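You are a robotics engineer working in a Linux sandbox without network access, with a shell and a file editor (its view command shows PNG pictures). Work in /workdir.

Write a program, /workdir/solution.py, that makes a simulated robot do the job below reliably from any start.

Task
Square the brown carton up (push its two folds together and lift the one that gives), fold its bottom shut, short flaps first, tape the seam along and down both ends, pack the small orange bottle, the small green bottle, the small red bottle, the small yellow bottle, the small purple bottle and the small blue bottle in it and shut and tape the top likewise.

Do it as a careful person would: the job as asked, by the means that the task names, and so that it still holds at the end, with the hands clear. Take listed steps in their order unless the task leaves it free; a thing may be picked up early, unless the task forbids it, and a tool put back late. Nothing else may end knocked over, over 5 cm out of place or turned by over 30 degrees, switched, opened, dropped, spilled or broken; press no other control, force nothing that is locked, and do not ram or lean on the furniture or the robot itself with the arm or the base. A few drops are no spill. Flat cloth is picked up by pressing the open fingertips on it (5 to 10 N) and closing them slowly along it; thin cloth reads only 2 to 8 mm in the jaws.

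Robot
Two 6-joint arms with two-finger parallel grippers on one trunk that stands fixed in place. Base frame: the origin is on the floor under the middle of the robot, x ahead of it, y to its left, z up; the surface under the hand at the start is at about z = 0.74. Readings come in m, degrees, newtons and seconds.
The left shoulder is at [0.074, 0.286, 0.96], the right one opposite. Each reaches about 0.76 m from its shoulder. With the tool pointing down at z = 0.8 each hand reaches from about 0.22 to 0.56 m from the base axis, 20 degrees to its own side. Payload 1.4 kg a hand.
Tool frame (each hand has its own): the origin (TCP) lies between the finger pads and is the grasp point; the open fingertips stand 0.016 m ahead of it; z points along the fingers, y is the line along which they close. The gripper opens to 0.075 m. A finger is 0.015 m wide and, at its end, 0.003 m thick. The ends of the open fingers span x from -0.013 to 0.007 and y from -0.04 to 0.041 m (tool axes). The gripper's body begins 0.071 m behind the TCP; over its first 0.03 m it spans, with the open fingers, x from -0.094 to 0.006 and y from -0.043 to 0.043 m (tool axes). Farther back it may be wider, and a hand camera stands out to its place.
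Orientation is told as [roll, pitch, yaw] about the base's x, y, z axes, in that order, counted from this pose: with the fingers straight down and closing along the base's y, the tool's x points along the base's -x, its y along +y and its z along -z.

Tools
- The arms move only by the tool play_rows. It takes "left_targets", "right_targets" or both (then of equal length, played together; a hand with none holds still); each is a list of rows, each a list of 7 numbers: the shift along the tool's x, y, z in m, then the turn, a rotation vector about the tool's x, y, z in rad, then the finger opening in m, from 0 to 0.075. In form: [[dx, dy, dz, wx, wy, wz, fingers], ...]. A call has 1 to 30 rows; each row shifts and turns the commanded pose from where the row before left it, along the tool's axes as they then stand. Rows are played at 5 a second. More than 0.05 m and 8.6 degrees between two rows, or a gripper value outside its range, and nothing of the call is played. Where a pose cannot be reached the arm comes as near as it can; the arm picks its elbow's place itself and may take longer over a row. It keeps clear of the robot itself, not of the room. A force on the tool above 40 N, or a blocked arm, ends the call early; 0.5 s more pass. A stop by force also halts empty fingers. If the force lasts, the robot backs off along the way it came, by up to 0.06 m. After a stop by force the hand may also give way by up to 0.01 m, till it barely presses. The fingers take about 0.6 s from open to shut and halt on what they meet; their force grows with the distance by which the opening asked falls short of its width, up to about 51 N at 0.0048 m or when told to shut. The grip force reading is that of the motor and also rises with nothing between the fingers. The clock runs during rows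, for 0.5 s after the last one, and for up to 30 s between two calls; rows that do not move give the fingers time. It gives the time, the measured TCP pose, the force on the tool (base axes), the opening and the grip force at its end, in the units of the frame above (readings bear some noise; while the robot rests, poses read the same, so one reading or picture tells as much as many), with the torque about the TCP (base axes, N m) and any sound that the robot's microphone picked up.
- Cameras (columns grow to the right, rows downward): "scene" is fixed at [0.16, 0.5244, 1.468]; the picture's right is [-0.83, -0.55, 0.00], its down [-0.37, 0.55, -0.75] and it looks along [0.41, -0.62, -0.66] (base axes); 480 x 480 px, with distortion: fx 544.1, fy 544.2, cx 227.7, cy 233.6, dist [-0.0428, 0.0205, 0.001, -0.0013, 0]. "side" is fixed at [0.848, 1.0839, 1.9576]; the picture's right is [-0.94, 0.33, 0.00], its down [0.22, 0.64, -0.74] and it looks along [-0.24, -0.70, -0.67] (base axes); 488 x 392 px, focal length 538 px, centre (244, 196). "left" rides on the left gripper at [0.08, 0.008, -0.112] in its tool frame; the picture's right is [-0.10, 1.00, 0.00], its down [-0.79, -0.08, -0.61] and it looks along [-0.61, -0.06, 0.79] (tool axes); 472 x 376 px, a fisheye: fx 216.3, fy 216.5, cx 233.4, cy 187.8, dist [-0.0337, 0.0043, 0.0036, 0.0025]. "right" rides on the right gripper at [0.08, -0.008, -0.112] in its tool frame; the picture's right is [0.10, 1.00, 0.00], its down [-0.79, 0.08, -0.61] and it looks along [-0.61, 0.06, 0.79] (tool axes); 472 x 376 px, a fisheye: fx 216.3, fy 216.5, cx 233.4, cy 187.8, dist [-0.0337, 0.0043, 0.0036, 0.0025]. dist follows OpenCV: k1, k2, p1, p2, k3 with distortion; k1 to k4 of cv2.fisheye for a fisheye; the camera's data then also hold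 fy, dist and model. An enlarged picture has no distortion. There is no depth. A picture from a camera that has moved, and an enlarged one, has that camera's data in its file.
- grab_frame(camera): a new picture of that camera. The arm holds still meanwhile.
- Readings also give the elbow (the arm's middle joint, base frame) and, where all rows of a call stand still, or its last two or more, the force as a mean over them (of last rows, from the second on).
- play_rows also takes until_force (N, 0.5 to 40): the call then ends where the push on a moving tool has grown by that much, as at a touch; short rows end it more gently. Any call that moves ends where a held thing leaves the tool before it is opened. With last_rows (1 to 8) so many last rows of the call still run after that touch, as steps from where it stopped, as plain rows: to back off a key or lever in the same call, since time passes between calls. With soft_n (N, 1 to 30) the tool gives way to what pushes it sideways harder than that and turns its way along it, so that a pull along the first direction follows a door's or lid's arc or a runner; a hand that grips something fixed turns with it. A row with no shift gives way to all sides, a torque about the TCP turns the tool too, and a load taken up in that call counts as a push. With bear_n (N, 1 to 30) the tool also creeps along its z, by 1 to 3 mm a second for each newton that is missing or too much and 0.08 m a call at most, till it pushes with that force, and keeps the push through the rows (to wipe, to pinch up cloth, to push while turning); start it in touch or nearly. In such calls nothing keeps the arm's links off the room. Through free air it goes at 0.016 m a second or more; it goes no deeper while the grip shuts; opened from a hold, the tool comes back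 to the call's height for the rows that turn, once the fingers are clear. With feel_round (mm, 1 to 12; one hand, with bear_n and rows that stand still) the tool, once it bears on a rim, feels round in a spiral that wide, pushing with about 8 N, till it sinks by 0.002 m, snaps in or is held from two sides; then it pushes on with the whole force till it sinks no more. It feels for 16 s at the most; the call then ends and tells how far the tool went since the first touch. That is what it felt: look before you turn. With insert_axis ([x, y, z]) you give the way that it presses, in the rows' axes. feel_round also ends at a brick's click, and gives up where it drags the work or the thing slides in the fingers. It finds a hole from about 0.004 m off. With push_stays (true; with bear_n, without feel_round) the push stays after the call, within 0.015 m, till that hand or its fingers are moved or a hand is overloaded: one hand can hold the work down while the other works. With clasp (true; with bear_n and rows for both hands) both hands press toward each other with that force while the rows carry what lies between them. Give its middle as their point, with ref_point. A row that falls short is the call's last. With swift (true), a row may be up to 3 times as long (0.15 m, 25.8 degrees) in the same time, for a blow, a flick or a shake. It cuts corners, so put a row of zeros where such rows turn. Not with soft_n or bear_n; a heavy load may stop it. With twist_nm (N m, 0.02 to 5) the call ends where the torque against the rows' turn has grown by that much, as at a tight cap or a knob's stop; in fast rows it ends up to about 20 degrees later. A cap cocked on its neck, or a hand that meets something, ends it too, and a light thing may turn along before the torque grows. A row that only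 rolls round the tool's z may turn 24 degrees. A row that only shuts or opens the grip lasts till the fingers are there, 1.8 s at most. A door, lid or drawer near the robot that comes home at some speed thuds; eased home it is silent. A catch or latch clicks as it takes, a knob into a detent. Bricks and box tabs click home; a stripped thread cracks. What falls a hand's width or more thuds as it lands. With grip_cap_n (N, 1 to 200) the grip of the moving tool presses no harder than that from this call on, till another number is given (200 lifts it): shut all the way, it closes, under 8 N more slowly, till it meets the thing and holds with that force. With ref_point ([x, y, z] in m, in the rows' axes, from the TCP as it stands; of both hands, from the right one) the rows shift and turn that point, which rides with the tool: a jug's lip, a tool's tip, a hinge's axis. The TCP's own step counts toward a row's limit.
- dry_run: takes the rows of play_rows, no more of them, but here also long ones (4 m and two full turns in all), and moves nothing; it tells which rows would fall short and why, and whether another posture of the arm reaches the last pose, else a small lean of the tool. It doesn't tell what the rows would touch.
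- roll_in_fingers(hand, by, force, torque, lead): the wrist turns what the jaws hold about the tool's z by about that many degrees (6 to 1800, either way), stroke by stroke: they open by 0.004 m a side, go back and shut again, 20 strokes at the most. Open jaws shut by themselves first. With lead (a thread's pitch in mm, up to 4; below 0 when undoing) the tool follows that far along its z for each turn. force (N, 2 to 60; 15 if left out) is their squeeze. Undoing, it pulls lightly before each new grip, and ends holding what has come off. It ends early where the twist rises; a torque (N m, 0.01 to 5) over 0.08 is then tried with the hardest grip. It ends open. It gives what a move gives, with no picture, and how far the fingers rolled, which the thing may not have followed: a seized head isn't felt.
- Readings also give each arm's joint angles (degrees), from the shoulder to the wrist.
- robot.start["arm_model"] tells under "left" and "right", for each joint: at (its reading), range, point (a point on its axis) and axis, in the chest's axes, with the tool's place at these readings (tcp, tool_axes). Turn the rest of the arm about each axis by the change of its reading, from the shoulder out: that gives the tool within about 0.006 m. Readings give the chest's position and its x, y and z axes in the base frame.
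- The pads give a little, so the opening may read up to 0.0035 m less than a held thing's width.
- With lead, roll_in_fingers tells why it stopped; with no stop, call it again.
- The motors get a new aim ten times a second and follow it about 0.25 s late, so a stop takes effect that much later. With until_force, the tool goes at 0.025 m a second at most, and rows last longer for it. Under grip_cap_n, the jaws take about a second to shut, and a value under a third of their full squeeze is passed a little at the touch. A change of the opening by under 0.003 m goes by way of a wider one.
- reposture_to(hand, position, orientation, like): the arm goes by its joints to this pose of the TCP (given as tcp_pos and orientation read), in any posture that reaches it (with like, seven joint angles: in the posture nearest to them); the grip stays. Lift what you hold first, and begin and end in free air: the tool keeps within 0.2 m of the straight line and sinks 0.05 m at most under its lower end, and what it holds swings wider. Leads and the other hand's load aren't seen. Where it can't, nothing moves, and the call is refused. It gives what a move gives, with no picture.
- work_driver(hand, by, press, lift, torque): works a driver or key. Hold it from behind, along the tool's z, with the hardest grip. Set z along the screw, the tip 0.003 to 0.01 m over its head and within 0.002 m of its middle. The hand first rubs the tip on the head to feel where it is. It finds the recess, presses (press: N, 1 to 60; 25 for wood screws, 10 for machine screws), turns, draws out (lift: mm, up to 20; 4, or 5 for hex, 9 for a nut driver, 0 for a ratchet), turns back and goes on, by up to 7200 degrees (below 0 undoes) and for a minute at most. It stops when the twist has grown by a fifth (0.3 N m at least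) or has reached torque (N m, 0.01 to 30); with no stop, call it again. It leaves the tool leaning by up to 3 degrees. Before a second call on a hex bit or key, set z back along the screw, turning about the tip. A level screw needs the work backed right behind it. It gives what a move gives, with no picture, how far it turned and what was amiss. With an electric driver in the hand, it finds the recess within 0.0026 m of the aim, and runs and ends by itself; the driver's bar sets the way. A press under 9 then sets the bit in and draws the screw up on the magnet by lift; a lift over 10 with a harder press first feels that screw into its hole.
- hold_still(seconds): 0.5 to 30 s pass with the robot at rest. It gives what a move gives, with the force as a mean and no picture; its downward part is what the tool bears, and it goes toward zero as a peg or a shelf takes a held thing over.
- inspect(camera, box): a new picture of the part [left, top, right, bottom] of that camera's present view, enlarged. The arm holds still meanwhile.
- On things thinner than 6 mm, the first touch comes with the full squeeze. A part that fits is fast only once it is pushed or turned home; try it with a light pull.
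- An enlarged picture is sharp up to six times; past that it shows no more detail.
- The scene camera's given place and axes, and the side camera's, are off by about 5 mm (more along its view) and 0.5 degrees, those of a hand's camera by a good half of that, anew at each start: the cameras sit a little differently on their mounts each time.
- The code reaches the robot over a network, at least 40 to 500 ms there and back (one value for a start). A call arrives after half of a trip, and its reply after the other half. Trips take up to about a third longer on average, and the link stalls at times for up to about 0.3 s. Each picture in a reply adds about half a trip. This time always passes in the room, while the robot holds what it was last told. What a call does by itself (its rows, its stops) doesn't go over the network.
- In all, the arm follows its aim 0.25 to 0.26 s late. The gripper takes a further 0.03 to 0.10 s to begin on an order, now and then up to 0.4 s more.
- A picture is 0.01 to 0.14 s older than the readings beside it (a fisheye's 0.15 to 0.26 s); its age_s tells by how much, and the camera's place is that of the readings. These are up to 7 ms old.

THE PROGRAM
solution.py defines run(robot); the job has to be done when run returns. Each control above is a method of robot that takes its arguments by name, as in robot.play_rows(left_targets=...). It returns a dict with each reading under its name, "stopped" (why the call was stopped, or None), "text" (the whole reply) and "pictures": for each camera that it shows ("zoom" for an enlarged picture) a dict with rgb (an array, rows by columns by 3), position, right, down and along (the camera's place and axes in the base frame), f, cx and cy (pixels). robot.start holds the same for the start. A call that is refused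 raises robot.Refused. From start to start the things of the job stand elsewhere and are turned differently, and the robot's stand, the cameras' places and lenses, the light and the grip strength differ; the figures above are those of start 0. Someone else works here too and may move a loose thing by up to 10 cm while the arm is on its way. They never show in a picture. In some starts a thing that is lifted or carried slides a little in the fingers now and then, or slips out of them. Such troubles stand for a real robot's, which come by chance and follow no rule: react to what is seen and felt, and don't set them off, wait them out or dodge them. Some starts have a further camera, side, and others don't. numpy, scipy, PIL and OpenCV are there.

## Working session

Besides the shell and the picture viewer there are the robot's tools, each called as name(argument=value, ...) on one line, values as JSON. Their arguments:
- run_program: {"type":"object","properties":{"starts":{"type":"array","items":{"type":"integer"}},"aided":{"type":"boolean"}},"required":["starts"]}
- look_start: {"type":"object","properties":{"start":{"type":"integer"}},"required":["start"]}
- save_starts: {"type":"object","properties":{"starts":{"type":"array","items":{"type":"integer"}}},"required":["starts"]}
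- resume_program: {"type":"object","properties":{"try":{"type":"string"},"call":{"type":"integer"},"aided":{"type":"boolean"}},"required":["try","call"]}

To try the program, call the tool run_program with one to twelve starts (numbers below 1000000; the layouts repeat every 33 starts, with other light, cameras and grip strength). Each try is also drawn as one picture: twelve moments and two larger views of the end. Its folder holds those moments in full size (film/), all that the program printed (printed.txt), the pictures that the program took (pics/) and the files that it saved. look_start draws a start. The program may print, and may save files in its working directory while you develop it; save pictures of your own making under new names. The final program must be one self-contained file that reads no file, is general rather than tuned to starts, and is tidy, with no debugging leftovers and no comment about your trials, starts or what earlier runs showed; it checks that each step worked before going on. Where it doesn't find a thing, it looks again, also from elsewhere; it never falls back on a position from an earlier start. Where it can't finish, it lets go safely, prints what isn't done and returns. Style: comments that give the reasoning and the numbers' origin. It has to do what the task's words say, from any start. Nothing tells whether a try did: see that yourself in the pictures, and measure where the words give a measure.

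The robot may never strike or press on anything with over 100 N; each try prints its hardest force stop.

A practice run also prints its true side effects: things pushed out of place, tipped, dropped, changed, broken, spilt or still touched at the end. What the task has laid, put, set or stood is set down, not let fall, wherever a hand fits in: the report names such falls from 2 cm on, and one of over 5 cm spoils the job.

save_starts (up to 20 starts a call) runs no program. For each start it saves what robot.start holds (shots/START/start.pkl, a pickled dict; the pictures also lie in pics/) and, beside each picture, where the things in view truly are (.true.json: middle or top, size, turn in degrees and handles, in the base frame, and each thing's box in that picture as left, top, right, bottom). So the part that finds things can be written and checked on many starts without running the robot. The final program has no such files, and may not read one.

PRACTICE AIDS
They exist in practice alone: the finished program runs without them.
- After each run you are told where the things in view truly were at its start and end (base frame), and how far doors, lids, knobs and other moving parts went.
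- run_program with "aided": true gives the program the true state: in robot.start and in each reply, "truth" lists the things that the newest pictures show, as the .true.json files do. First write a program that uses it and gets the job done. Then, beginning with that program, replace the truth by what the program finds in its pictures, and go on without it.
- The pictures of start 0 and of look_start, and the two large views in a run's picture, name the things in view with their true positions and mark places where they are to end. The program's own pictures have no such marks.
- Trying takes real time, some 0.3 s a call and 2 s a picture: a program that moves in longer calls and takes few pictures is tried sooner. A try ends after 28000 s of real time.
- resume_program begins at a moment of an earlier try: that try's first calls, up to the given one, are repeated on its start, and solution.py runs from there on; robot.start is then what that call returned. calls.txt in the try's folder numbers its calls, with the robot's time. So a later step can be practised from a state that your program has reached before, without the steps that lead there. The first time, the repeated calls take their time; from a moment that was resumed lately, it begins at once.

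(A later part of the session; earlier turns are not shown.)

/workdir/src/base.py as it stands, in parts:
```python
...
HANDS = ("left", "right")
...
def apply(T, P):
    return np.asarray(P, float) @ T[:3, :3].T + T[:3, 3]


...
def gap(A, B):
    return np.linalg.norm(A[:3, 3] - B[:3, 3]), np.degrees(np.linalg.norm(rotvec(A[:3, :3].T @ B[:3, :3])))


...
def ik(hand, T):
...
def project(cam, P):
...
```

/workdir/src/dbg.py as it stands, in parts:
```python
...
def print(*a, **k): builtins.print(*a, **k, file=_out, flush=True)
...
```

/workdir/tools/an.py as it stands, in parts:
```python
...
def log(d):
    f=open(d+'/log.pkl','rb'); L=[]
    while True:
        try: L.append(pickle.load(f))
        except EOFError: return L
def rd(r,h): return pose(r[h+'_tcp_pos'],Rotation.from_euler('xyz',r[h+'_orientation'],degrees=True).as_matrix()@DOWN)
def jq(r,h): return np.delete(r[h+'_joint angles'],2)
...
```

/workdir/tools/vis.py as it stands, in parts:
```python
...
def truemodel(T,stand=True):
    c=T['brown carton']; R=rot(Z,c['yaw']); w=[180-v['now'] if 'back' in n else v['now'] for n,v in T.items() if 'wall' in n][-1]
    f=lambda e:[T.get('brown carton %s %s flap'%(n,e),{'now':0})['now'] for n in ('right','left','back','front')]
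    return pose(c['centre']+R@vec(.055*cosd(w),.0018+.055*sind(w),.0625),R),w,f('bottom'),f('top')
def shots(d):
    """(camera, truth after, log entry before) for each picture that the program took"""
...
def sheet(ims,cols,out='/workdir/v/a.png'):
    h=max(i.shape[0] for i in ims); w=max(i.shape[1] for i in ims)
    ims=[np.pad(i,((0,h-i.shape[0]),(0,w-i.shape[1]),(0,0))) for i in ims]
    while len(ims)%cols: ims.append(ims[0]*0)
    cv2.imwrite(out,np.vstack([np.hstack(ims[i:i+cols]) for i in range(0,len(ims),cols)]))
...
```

View /workdir/v/a.png

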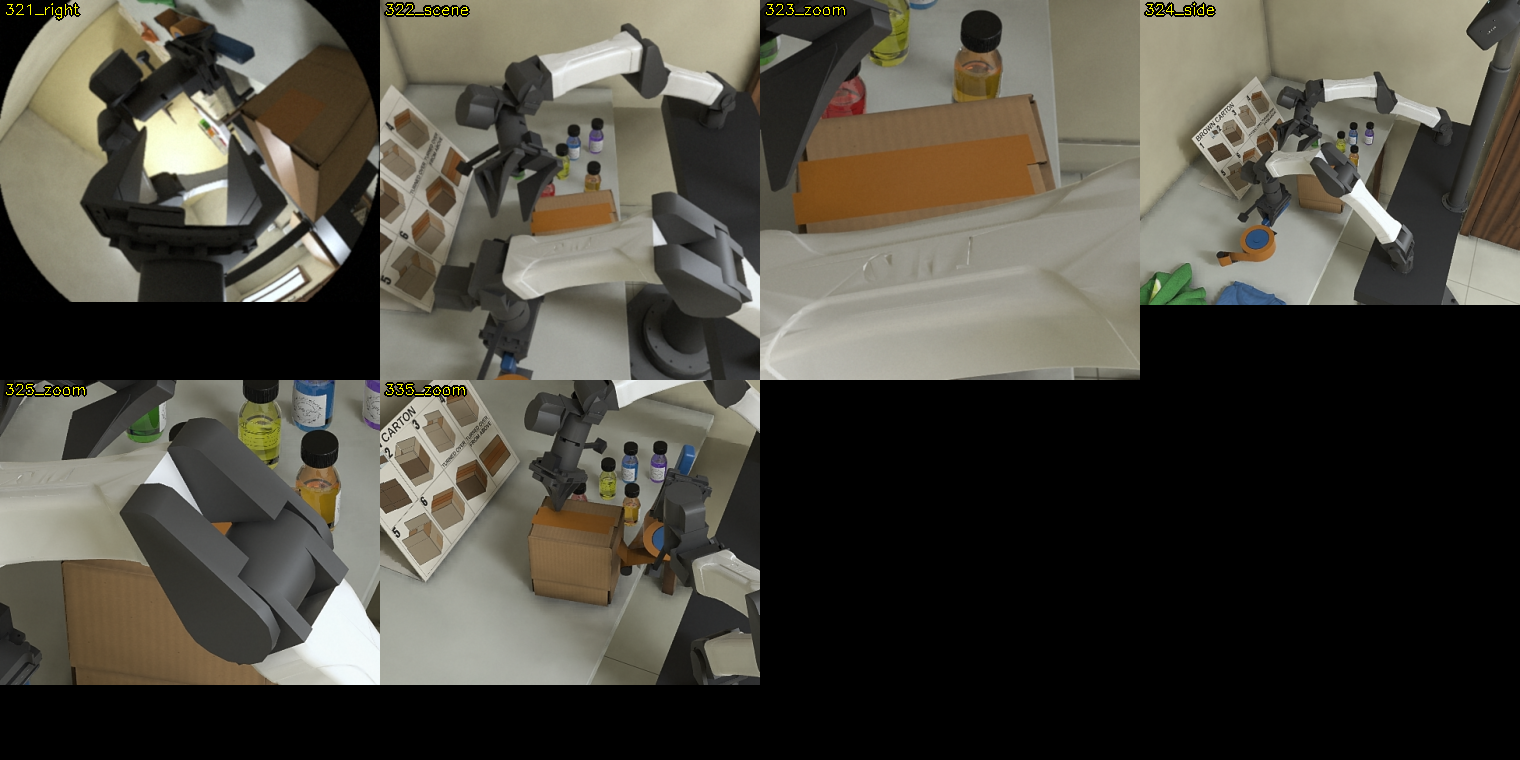

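```bash
cd /workdir/tools; python3 - <<'E'
from vis import *
L=log('/workdir/runs/042_start26')
for l in L:
    r=l['reply']; c=l['truth']['brown carton']
    if 'left_tcp_pos' in r: print(l['n'],c['centre'],c['yaw'],jq(r,'left'),ik('left',l['arms']['cmd']['left']).round(1),[t for t in r['text'].split('\n') if 'heard' in t or 'leant' in t])
c,T,l=shots(42)[0]; K,w,a,b=truemodel(T); print(T['brown carton'])
ys,zs=np.meshgrid(np.arange(-.08,.08,.0004),np.arange(.03,-.19,-.0004))
q=project(c,apply(K,np.stack([ys*0-.0835,ys,zs],-1))).astype(np.float32)
im=cv2.remap(c['rgb'][:,:,::-1].copy(),q[...,0],q[...,1],cv2.INTER_CUBIC); ims=[np.uint8(np.clip(im*2.,0,255))]
c,T,l=shots(42)[2]; xs,ys=np.meshgrid(np.arange(-.11,.11,.0004),np.arange(.08,-.08,-.0004))
q=project(c,apply(K,np.stack([xs,ys,xs*0+.0035],-1))).astype(np.float32)
ims.append(cv2.remap(c['rgb'][:,:,::-1].copy(),q[...,0],q[...,1],cv2.INTER_CUBIC)); sheet(ims,2)
for im,ps in zip(ims,([(200,150),(200,400)],[(270,210),(270,100)])):
    for p in ps: v=np.log(im[p[1]-5:p[1]+5,p[0]-5:p[0]+5].mean((0,1))+3); print(v[2]-v[1],v[1]-v[0])
E
```

```text
250 [0.406, 0.125, 0.858] -169.0 [  3.9  37.7 113.6 -63.2  18.3 -19.3] [  4.3  35.5 112.5 -66.4  17.9 -20.9] []
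251 [0.406, 0.125, 0.858] -169.0 [  4.2  43.4  75.8  59.1  88.8 -94.7] [  4.   39.6  75.   59.2  90.1 -94.4] []
252 [0.406, 0.125, 0.858] -169.0 [  4.2  43.3  76.1  58.8  88.3 -94.6] [  4.   39.6  75.   59.2  90.1 -94.4] []
253 [0.406, 0.125, 0.858] -169.0 [  4.2  43.2  76.2  58.8  88.2 -94.6] [  4.   39.6  75.   59.2  90.1 -94.4] []
259 [0.406, 0.125, 0.858] -169.0 [  4.1  43.1  76.3  58.8  88.2 -94.6] [  4.   39.6  75.   59.2  90.1 -94.4] []
260 [0.406, 0.125, 0.858] -169.0 [  4.1  43.   76.3  58.7  88.2 -94.6] [  4.   39.6  75.   59.2  90.1 -94.4] []
261 [0.406, 0.125, 0.858] -169.0 [ 41.3 -43.3 130.1   0.2  76.5 -15.2] [ 58.1 -43.3 159.9 -37.8  75.5 -14.5] []
262 [0.406, 0.125, 0.858] -169.0 [ 58.8 -41.6 160.1 -31.3  76.8 -13.8] [ 58.1 -43.3 159.9 -37.8  75.5 -14.5] []
263 [0.406, 0.125, 0.858] -169.0 [ 50.9 -39.7 160.3 -34.2  68.9 -13.9] [ 49.9 -41.2 158.2 -40.   66.5 -14.4] []
264 [0.406, 0.125, 0.858] -169.0 [ 50.8 -39.9 161.2 -34.2  68.4 -13.8] [ 49.7 -41.6 160.5 -39.3  66.1 -14.3] []
265 [0.406, 0.125, 0.858] -169.0 [ 48.6 -38.7 161.2 -34.4  67.6 -14.7] [ 46.1 -39.9 157.7 -42.6  68.5 -20.5] ['heard: rip']
266 [0.405, 0.126, 0.858] -169.0 [ 48.2 -40.1 159.8 -28.8  67.  -14.2] [ 46.5 -43.1 155.6 -37.4  69.4 -20.5] []
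{'name': 'brown carton', 'centre': [0.406, 0.125, 0.858], 'size': [0.16, 0.125, 0.004], 'yaw': -169.0, 'tilt': 90, 'foot_top_z': [0.796, 0.921]}
0.38205485358875446 0.6336424493601491
0.22255340671165857 0.5581419483171226
0.42678899243179647 0.7653319664203537
0.2177126218240355 0.3286484207946092
```

View /workdir/v/a.png

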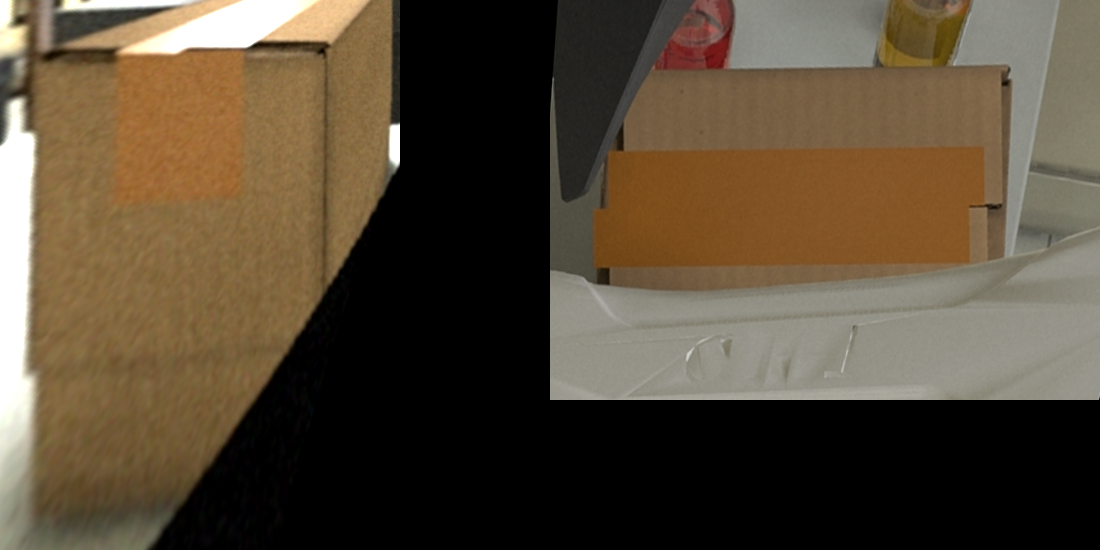

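```bash
cd /workdir/tools; python3 - <<'E'
from an import *
l=[l for l in log('/workdir/runs/042_start26') if l['reply'].get('stopped')][0]; print(l['reply']['text']); print(np.array(l['args']['left_targets']).round(4))
for d in sorted(glob.glob('/workdir/runs/0[1-4]*')):
    try: L=log(d)
    except Exception: continue
    for l in L:
        s=l['reply'].get('stopped')
        if s and 'block' in s:
            h='left' if 'left' in s else 'right'; a=l.get('arms')
            print(d[-12:],l.get('n'),s[:75],len(l['args'].get(h+'_targets',[])),a and (np.round(gap(a['cmd'][h],rd(l['reply'],h)),3),(ik(h,a['cmd'][h])-jq(l['reply'],h)).round(1)))
E
```

```text
time_s: 460.1
left_tcp_pos: [0.2342, 0.0224, 1.0465]
left_orientation: [86.7, -76.1, -158.0]
left_ft_force: [0.1, -0.6, -3.6]
left_moment: [-0.05, -0.01, -0.03]
left_grip_width: 0.0218
left_grip_force: 55.7
left_joint angles: [48.2, -40.1, 0.0, 159.8, -28.8, 67.0, -14.2]
left_elbow: [-0.04, 0.412, 1.162]
right_tcp_pos: [0.4532, 0.0643, 0.9464]
right_orientation: [0.1, -35.5, 72.3]
right_ft_force: [-1.1, -0.8, 4.8]
right_moment: [0.0, 0.01, 0.02]
right_grip_width: 0.0
right_grip_force: 42.9
right_joint angles: [39.2, 41.3, 0.0, 59.6, 48.3, 71.4, -27.9]
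right_elbow: [0.2112, -0.177, 1.1581]
left joints allow a turn about the tool's z of: [100.0, -130.0]
right joints allow a turn about the tool's z of: [150.0, -90.0]
chest position: [0.0, 0.0001, 0.9601]
chest axes: [[1.0, 0.0, 0.0001], [0.0, 1.0, 0.0], [-0.0001, 0.0, 1.0]]
stops so far: 2
stopped in row 5 (left hand): the arm was blocked; the commanded pose is now the measured one
[[-0.007  0.002 -0.003 -0.01   0.002 -0.001  0.   ]
 [-0.003  0.001  0.     0.     0.    -0.     0.   ]
 [-0.002  0.001  0.     0.     0.    -0.     0.   ]
 [-0.001  0.     0.     0.     0.    -0.     0.   ]
 [-0.001  0.     0.     0.     0.    -0.     0.   ]]
/021_start26 35 stopped in row 15 (right hand): the arm was blocked; the commanded pose is  16 (array([0.077, 6.382]), array([ 0.9, 10.2,  0.4, -7.5, -4.9,  1.2]))
/022_start26 37 stopped in row 2 (right hand): the arm was blocked; the commanded pose is n 2 (array([ 0.142, 22.279]), array([ 0.8,  7.9,  2.8, 11.1,  4.9,  0.2]))
/033_start26 172 stopped in row 12 (right hand): the arm was blocked (hand on something outs 0 (array([ 0.131, 21.596]), array([-0.2,  8.5,  5.7,  7.5,  3.1, -2.1]))
/042_start26 266 stopped in row 5 (left hand): the arm was blocked; the commanded pose is no 5 (array([ 0.091, 19.54 ]), array([-1.7, -3. , -4.2, -8.6,  2.4, -6.3]))
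```

```bash
cd /workdir/tools; python3 - <<'E'
from an import *
R=[]
for d in sorted(glob.glob('/workdir/runs/0[0-4]*')):
    try: L=log(d)
    except Exception: continue
    prev=None
    for l in L:
        a=l.get('arms'); r=l['reply']
        if not a or l['name']!='play_rows': continue
        s=r.get('stopped')
        for h in HANDS:
            if s and not ('block' in s and h in s): continue
            rr=prev if s and prev else r
            T=rd(rr,h); g=gap(a['cmd'][h],T); e=ik(h,a['cmd'][h])-jq(rr,h)
            R.append((g[0],g[1],np.abs(e).max(),d[-12:],l.get('n'),h,len(l['args'].get(h+'_targets',[])),bool(s),e.round(1),np.round(rr[h+'_ft_force']), prev and round(gap(rd(prev,h),rd(r,h))[0],3)))
        prev=r
for k in (0,1,2):
    for x in sorted(R,key=lambda x:-x[k])[:9]: print('%.3f %.1f %.1f'%x[:3],*x[3:])
    print()
for x in R:
    if x[7]: print('%.3f %.1f %.1f'%x[:3],*x[3:])
E
```

```text
0.323 67.8 84.5 /037_start26 177 left 30 False [ 18.3 -28.5  84.5 -77.8 -44.4  21.9] [ 1. -1. -3.] 0.555
0.266 138.2 111.8 /024_start26 94 right 10 False [ -8.  -13.4  39.5  14.   -7.6 111.8] [-1. -0.  1.] 0.057
0.251 136.7 111.0 /024_start26 95 right 11 False [ -8.9 -12.7  35.5  15.7  -4.1 111. ] [3. 1. 1.] 0.01
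0.241 16.2 43.0 /037_start26 178 left 27 False [ 17.2  28.8  30.8 -43.    6.9  -5.7] [-0.  0. -4.] 0.279
0.214 46.8 41.4 /037_start26 169 left 30 False [  1.7  29.  -10.7  -8.7 -12.8 -41.4] [-2. -0. -1.] 0.313
0.170 62.2 61.9 /024_start26 63 right 8 False [ -9.9 -24.6  57.  -46.1   3.1  61.9] [-6. -7.  3.] 0.197
0.169 30.3 20.1 /021_start26 34 right 16 False [  6.7   6.5 -10.7 -20.1 -16.9   9.9] [  4.  -3. -18.] 0.01
0.168 58.6 57.5 /024_start26 79 right 5 False [-11.2 -28.9  55.4 -41.7  -1.1  57.5] [ 0. -6.  1.] 0.015
0.167 137.4 117.7 /024_start26 90 right 0 False [ -9.3  -4.4  16.6  12.9  -2.1 117.7] [-2. -2.  1.] 0.012

0.161 138.6 119.5 /024_start26 89 right 6 False [ -9.3  -3.6  15.8  10.9   1.2 119.5] [-12. -13.   5.] 0.006
0.140 138.2 118.2 /024_start26 87 right 2 False [-10.2  -5.    9.4  19.4  -2.7 118.2] [-11. -11.   5.] 0.009
0.266 138.2 111.8 /024_start26 94 right 10 False [ -8.  -13.4  39.5  14.   -7.6 111.8] [-1. -0.  1.] 0.057
0.140 138.0 118.0 /024_start26 88 right 0 False [-10.1  -5.1   9.4  19.4  -2.7 118. ] [-10. -11.   4.] 0.0
0.117 137.8 120.4 /024_start26 84 right 10 False [ -9.5  -4.8   5.8  18.3  -6.9 120.4] [-10. -11.   6.] 0.018
0.167 137.4 117.7 /024_start26 90 right 0 False [ -9.3  -4.4  16.6  12.9  -2.1 117.7] [-2. -2.  1.] 0.012
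0.167 137.4 117.7 /024_start26 91 right 0 False [ -9.4  -4.5  16.7  12.9  -2.1 117.7] [-3. -1.  1.] 0.001
0.167 137.4 117.6 /024_start26 92 right 0 False [ -9.4  -4.5  16.7  12.9  -2.1 117.6] [-2. -1.  1.] 0.0
0.167 137.4 117.6 /024_start26 93 right 0 False [ -9.4  -4.6  16.7  12.9  -2.1 117.6] [-2. -2.  1.] 0.0

0.088 137.0 125.9 /024_start26 99 right 0 False [-12.4  11.1 -37.3  31.7  -9.  125.9] [ 4.  0. -1.] 0.001
0.088 137.0 125.9 /024_start26 101 right 0 False [-12.4  11.1 -37.3  31.7  -8.9 125.9] [ 4. -0. -1.] 0.0
0.088 136.4 125.3 /024_start26 98 right 11 False [-12.4  10.9 -37.1  31.7  -9.  125.3] [4. 0. 0.] 0.181
0.117 137.8 120.4 /024_start26 84 right 10 False [ -9.5  -4.8   5.8  18.3  -6.9 120.4] [-10. -11.   6.] 0.018
0.161 138.6 119.5 /024_start26 89 right 6 False [ -9.3  -3.6  15.8  10.9   1.2 119.5] [-12. -13.   5.] 0.006
0.140 138.2 118.2 /024_start26 87 right 2 False [-10.2  -5.    9.4  19.4  -2.7 118.2] [-11. -11.   5.] 0.009
0.140 138.0 118.0 /024_start26 88 right 0 False [-10.1  -5.1   9.4  19.4  -2.7 118. ] [-10. -11.   4.] 0.0
0.167 137.4 117.7 /024_start26 90 right 0 False [ -9.3  -4.4  16.6  12.9  -2.1 117.7] [-2. -2.  1.] 0.012
0.167 137.4 117.7 /024_start26 91 right 0 False [ -9.4  -4.5  16.7  12.9  -2.1 117.7] [-3. -1.  1.] 0.001

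0.127 18.2 12.9 /021_start26 35 right 16 True [  6.9  11.3 -11.6  -9.5 -12.9  10.6] [  4.  -3. -18.] 0.12
0.127 21.6 14.4 /022_start26 37 right 2 True [ 1.5 12.  -5.7 14.4  6.9  0.2] [-4. -4. 12.] 0.021
0.118 19.2 7.7 /033_start26 172 right 0 True [-0.7  7.7  5.3  6.3  2.9 -2.1] [-4. -2. 23.] 0.014
0.087 16.7 5.8 /042_start26 266 left 5 True [-2.1 -4.4 -5.6 -3.   1.8 -5.8] [-5. -1. -4.] 0.006
```

```bash
cd /workdir; ls; ls src tools; wc -l src/*.py
```

```text
__pycache__
pics
runs
shots
solution.py
src
start0
tools
v
src:
base.py
dbg.py
e1.py
e10.py
e11.py
e12.py
e13.py
e14.py
e15.py
e2.py
e3.py
e4.py
e5.py
e6.py
e7.py
e8.py
e9.py
geo.py
gun.py
see.py

tools:
a.py
an.py
b.py
c.py
cam.py
fitc.py
jq.py
last
lay.py
looks
mk
mock.py
mont.py
opt.py
ov.py
show
t.py
t2.py
tr.py
vis.py
  414 src/base.py
   91 src/dbg.py
   30 src/e1.py
   18 src/e10.py
   69 src/e11.py
    9 src/e12.py
   59 src/e13.py
   32 src/e14.py
   31 src/e15.py
   30 src/e2.py
   35 src/e3.py
   33 src/e4.py
   46 src/e5.py
   69 src/e6.py
   63 src/e7.py
   23 src/e8.py
   71 src/e9.py
   15 src/geo.py
   37 src/gun.py
  153 src/see.py
 1328 total
```

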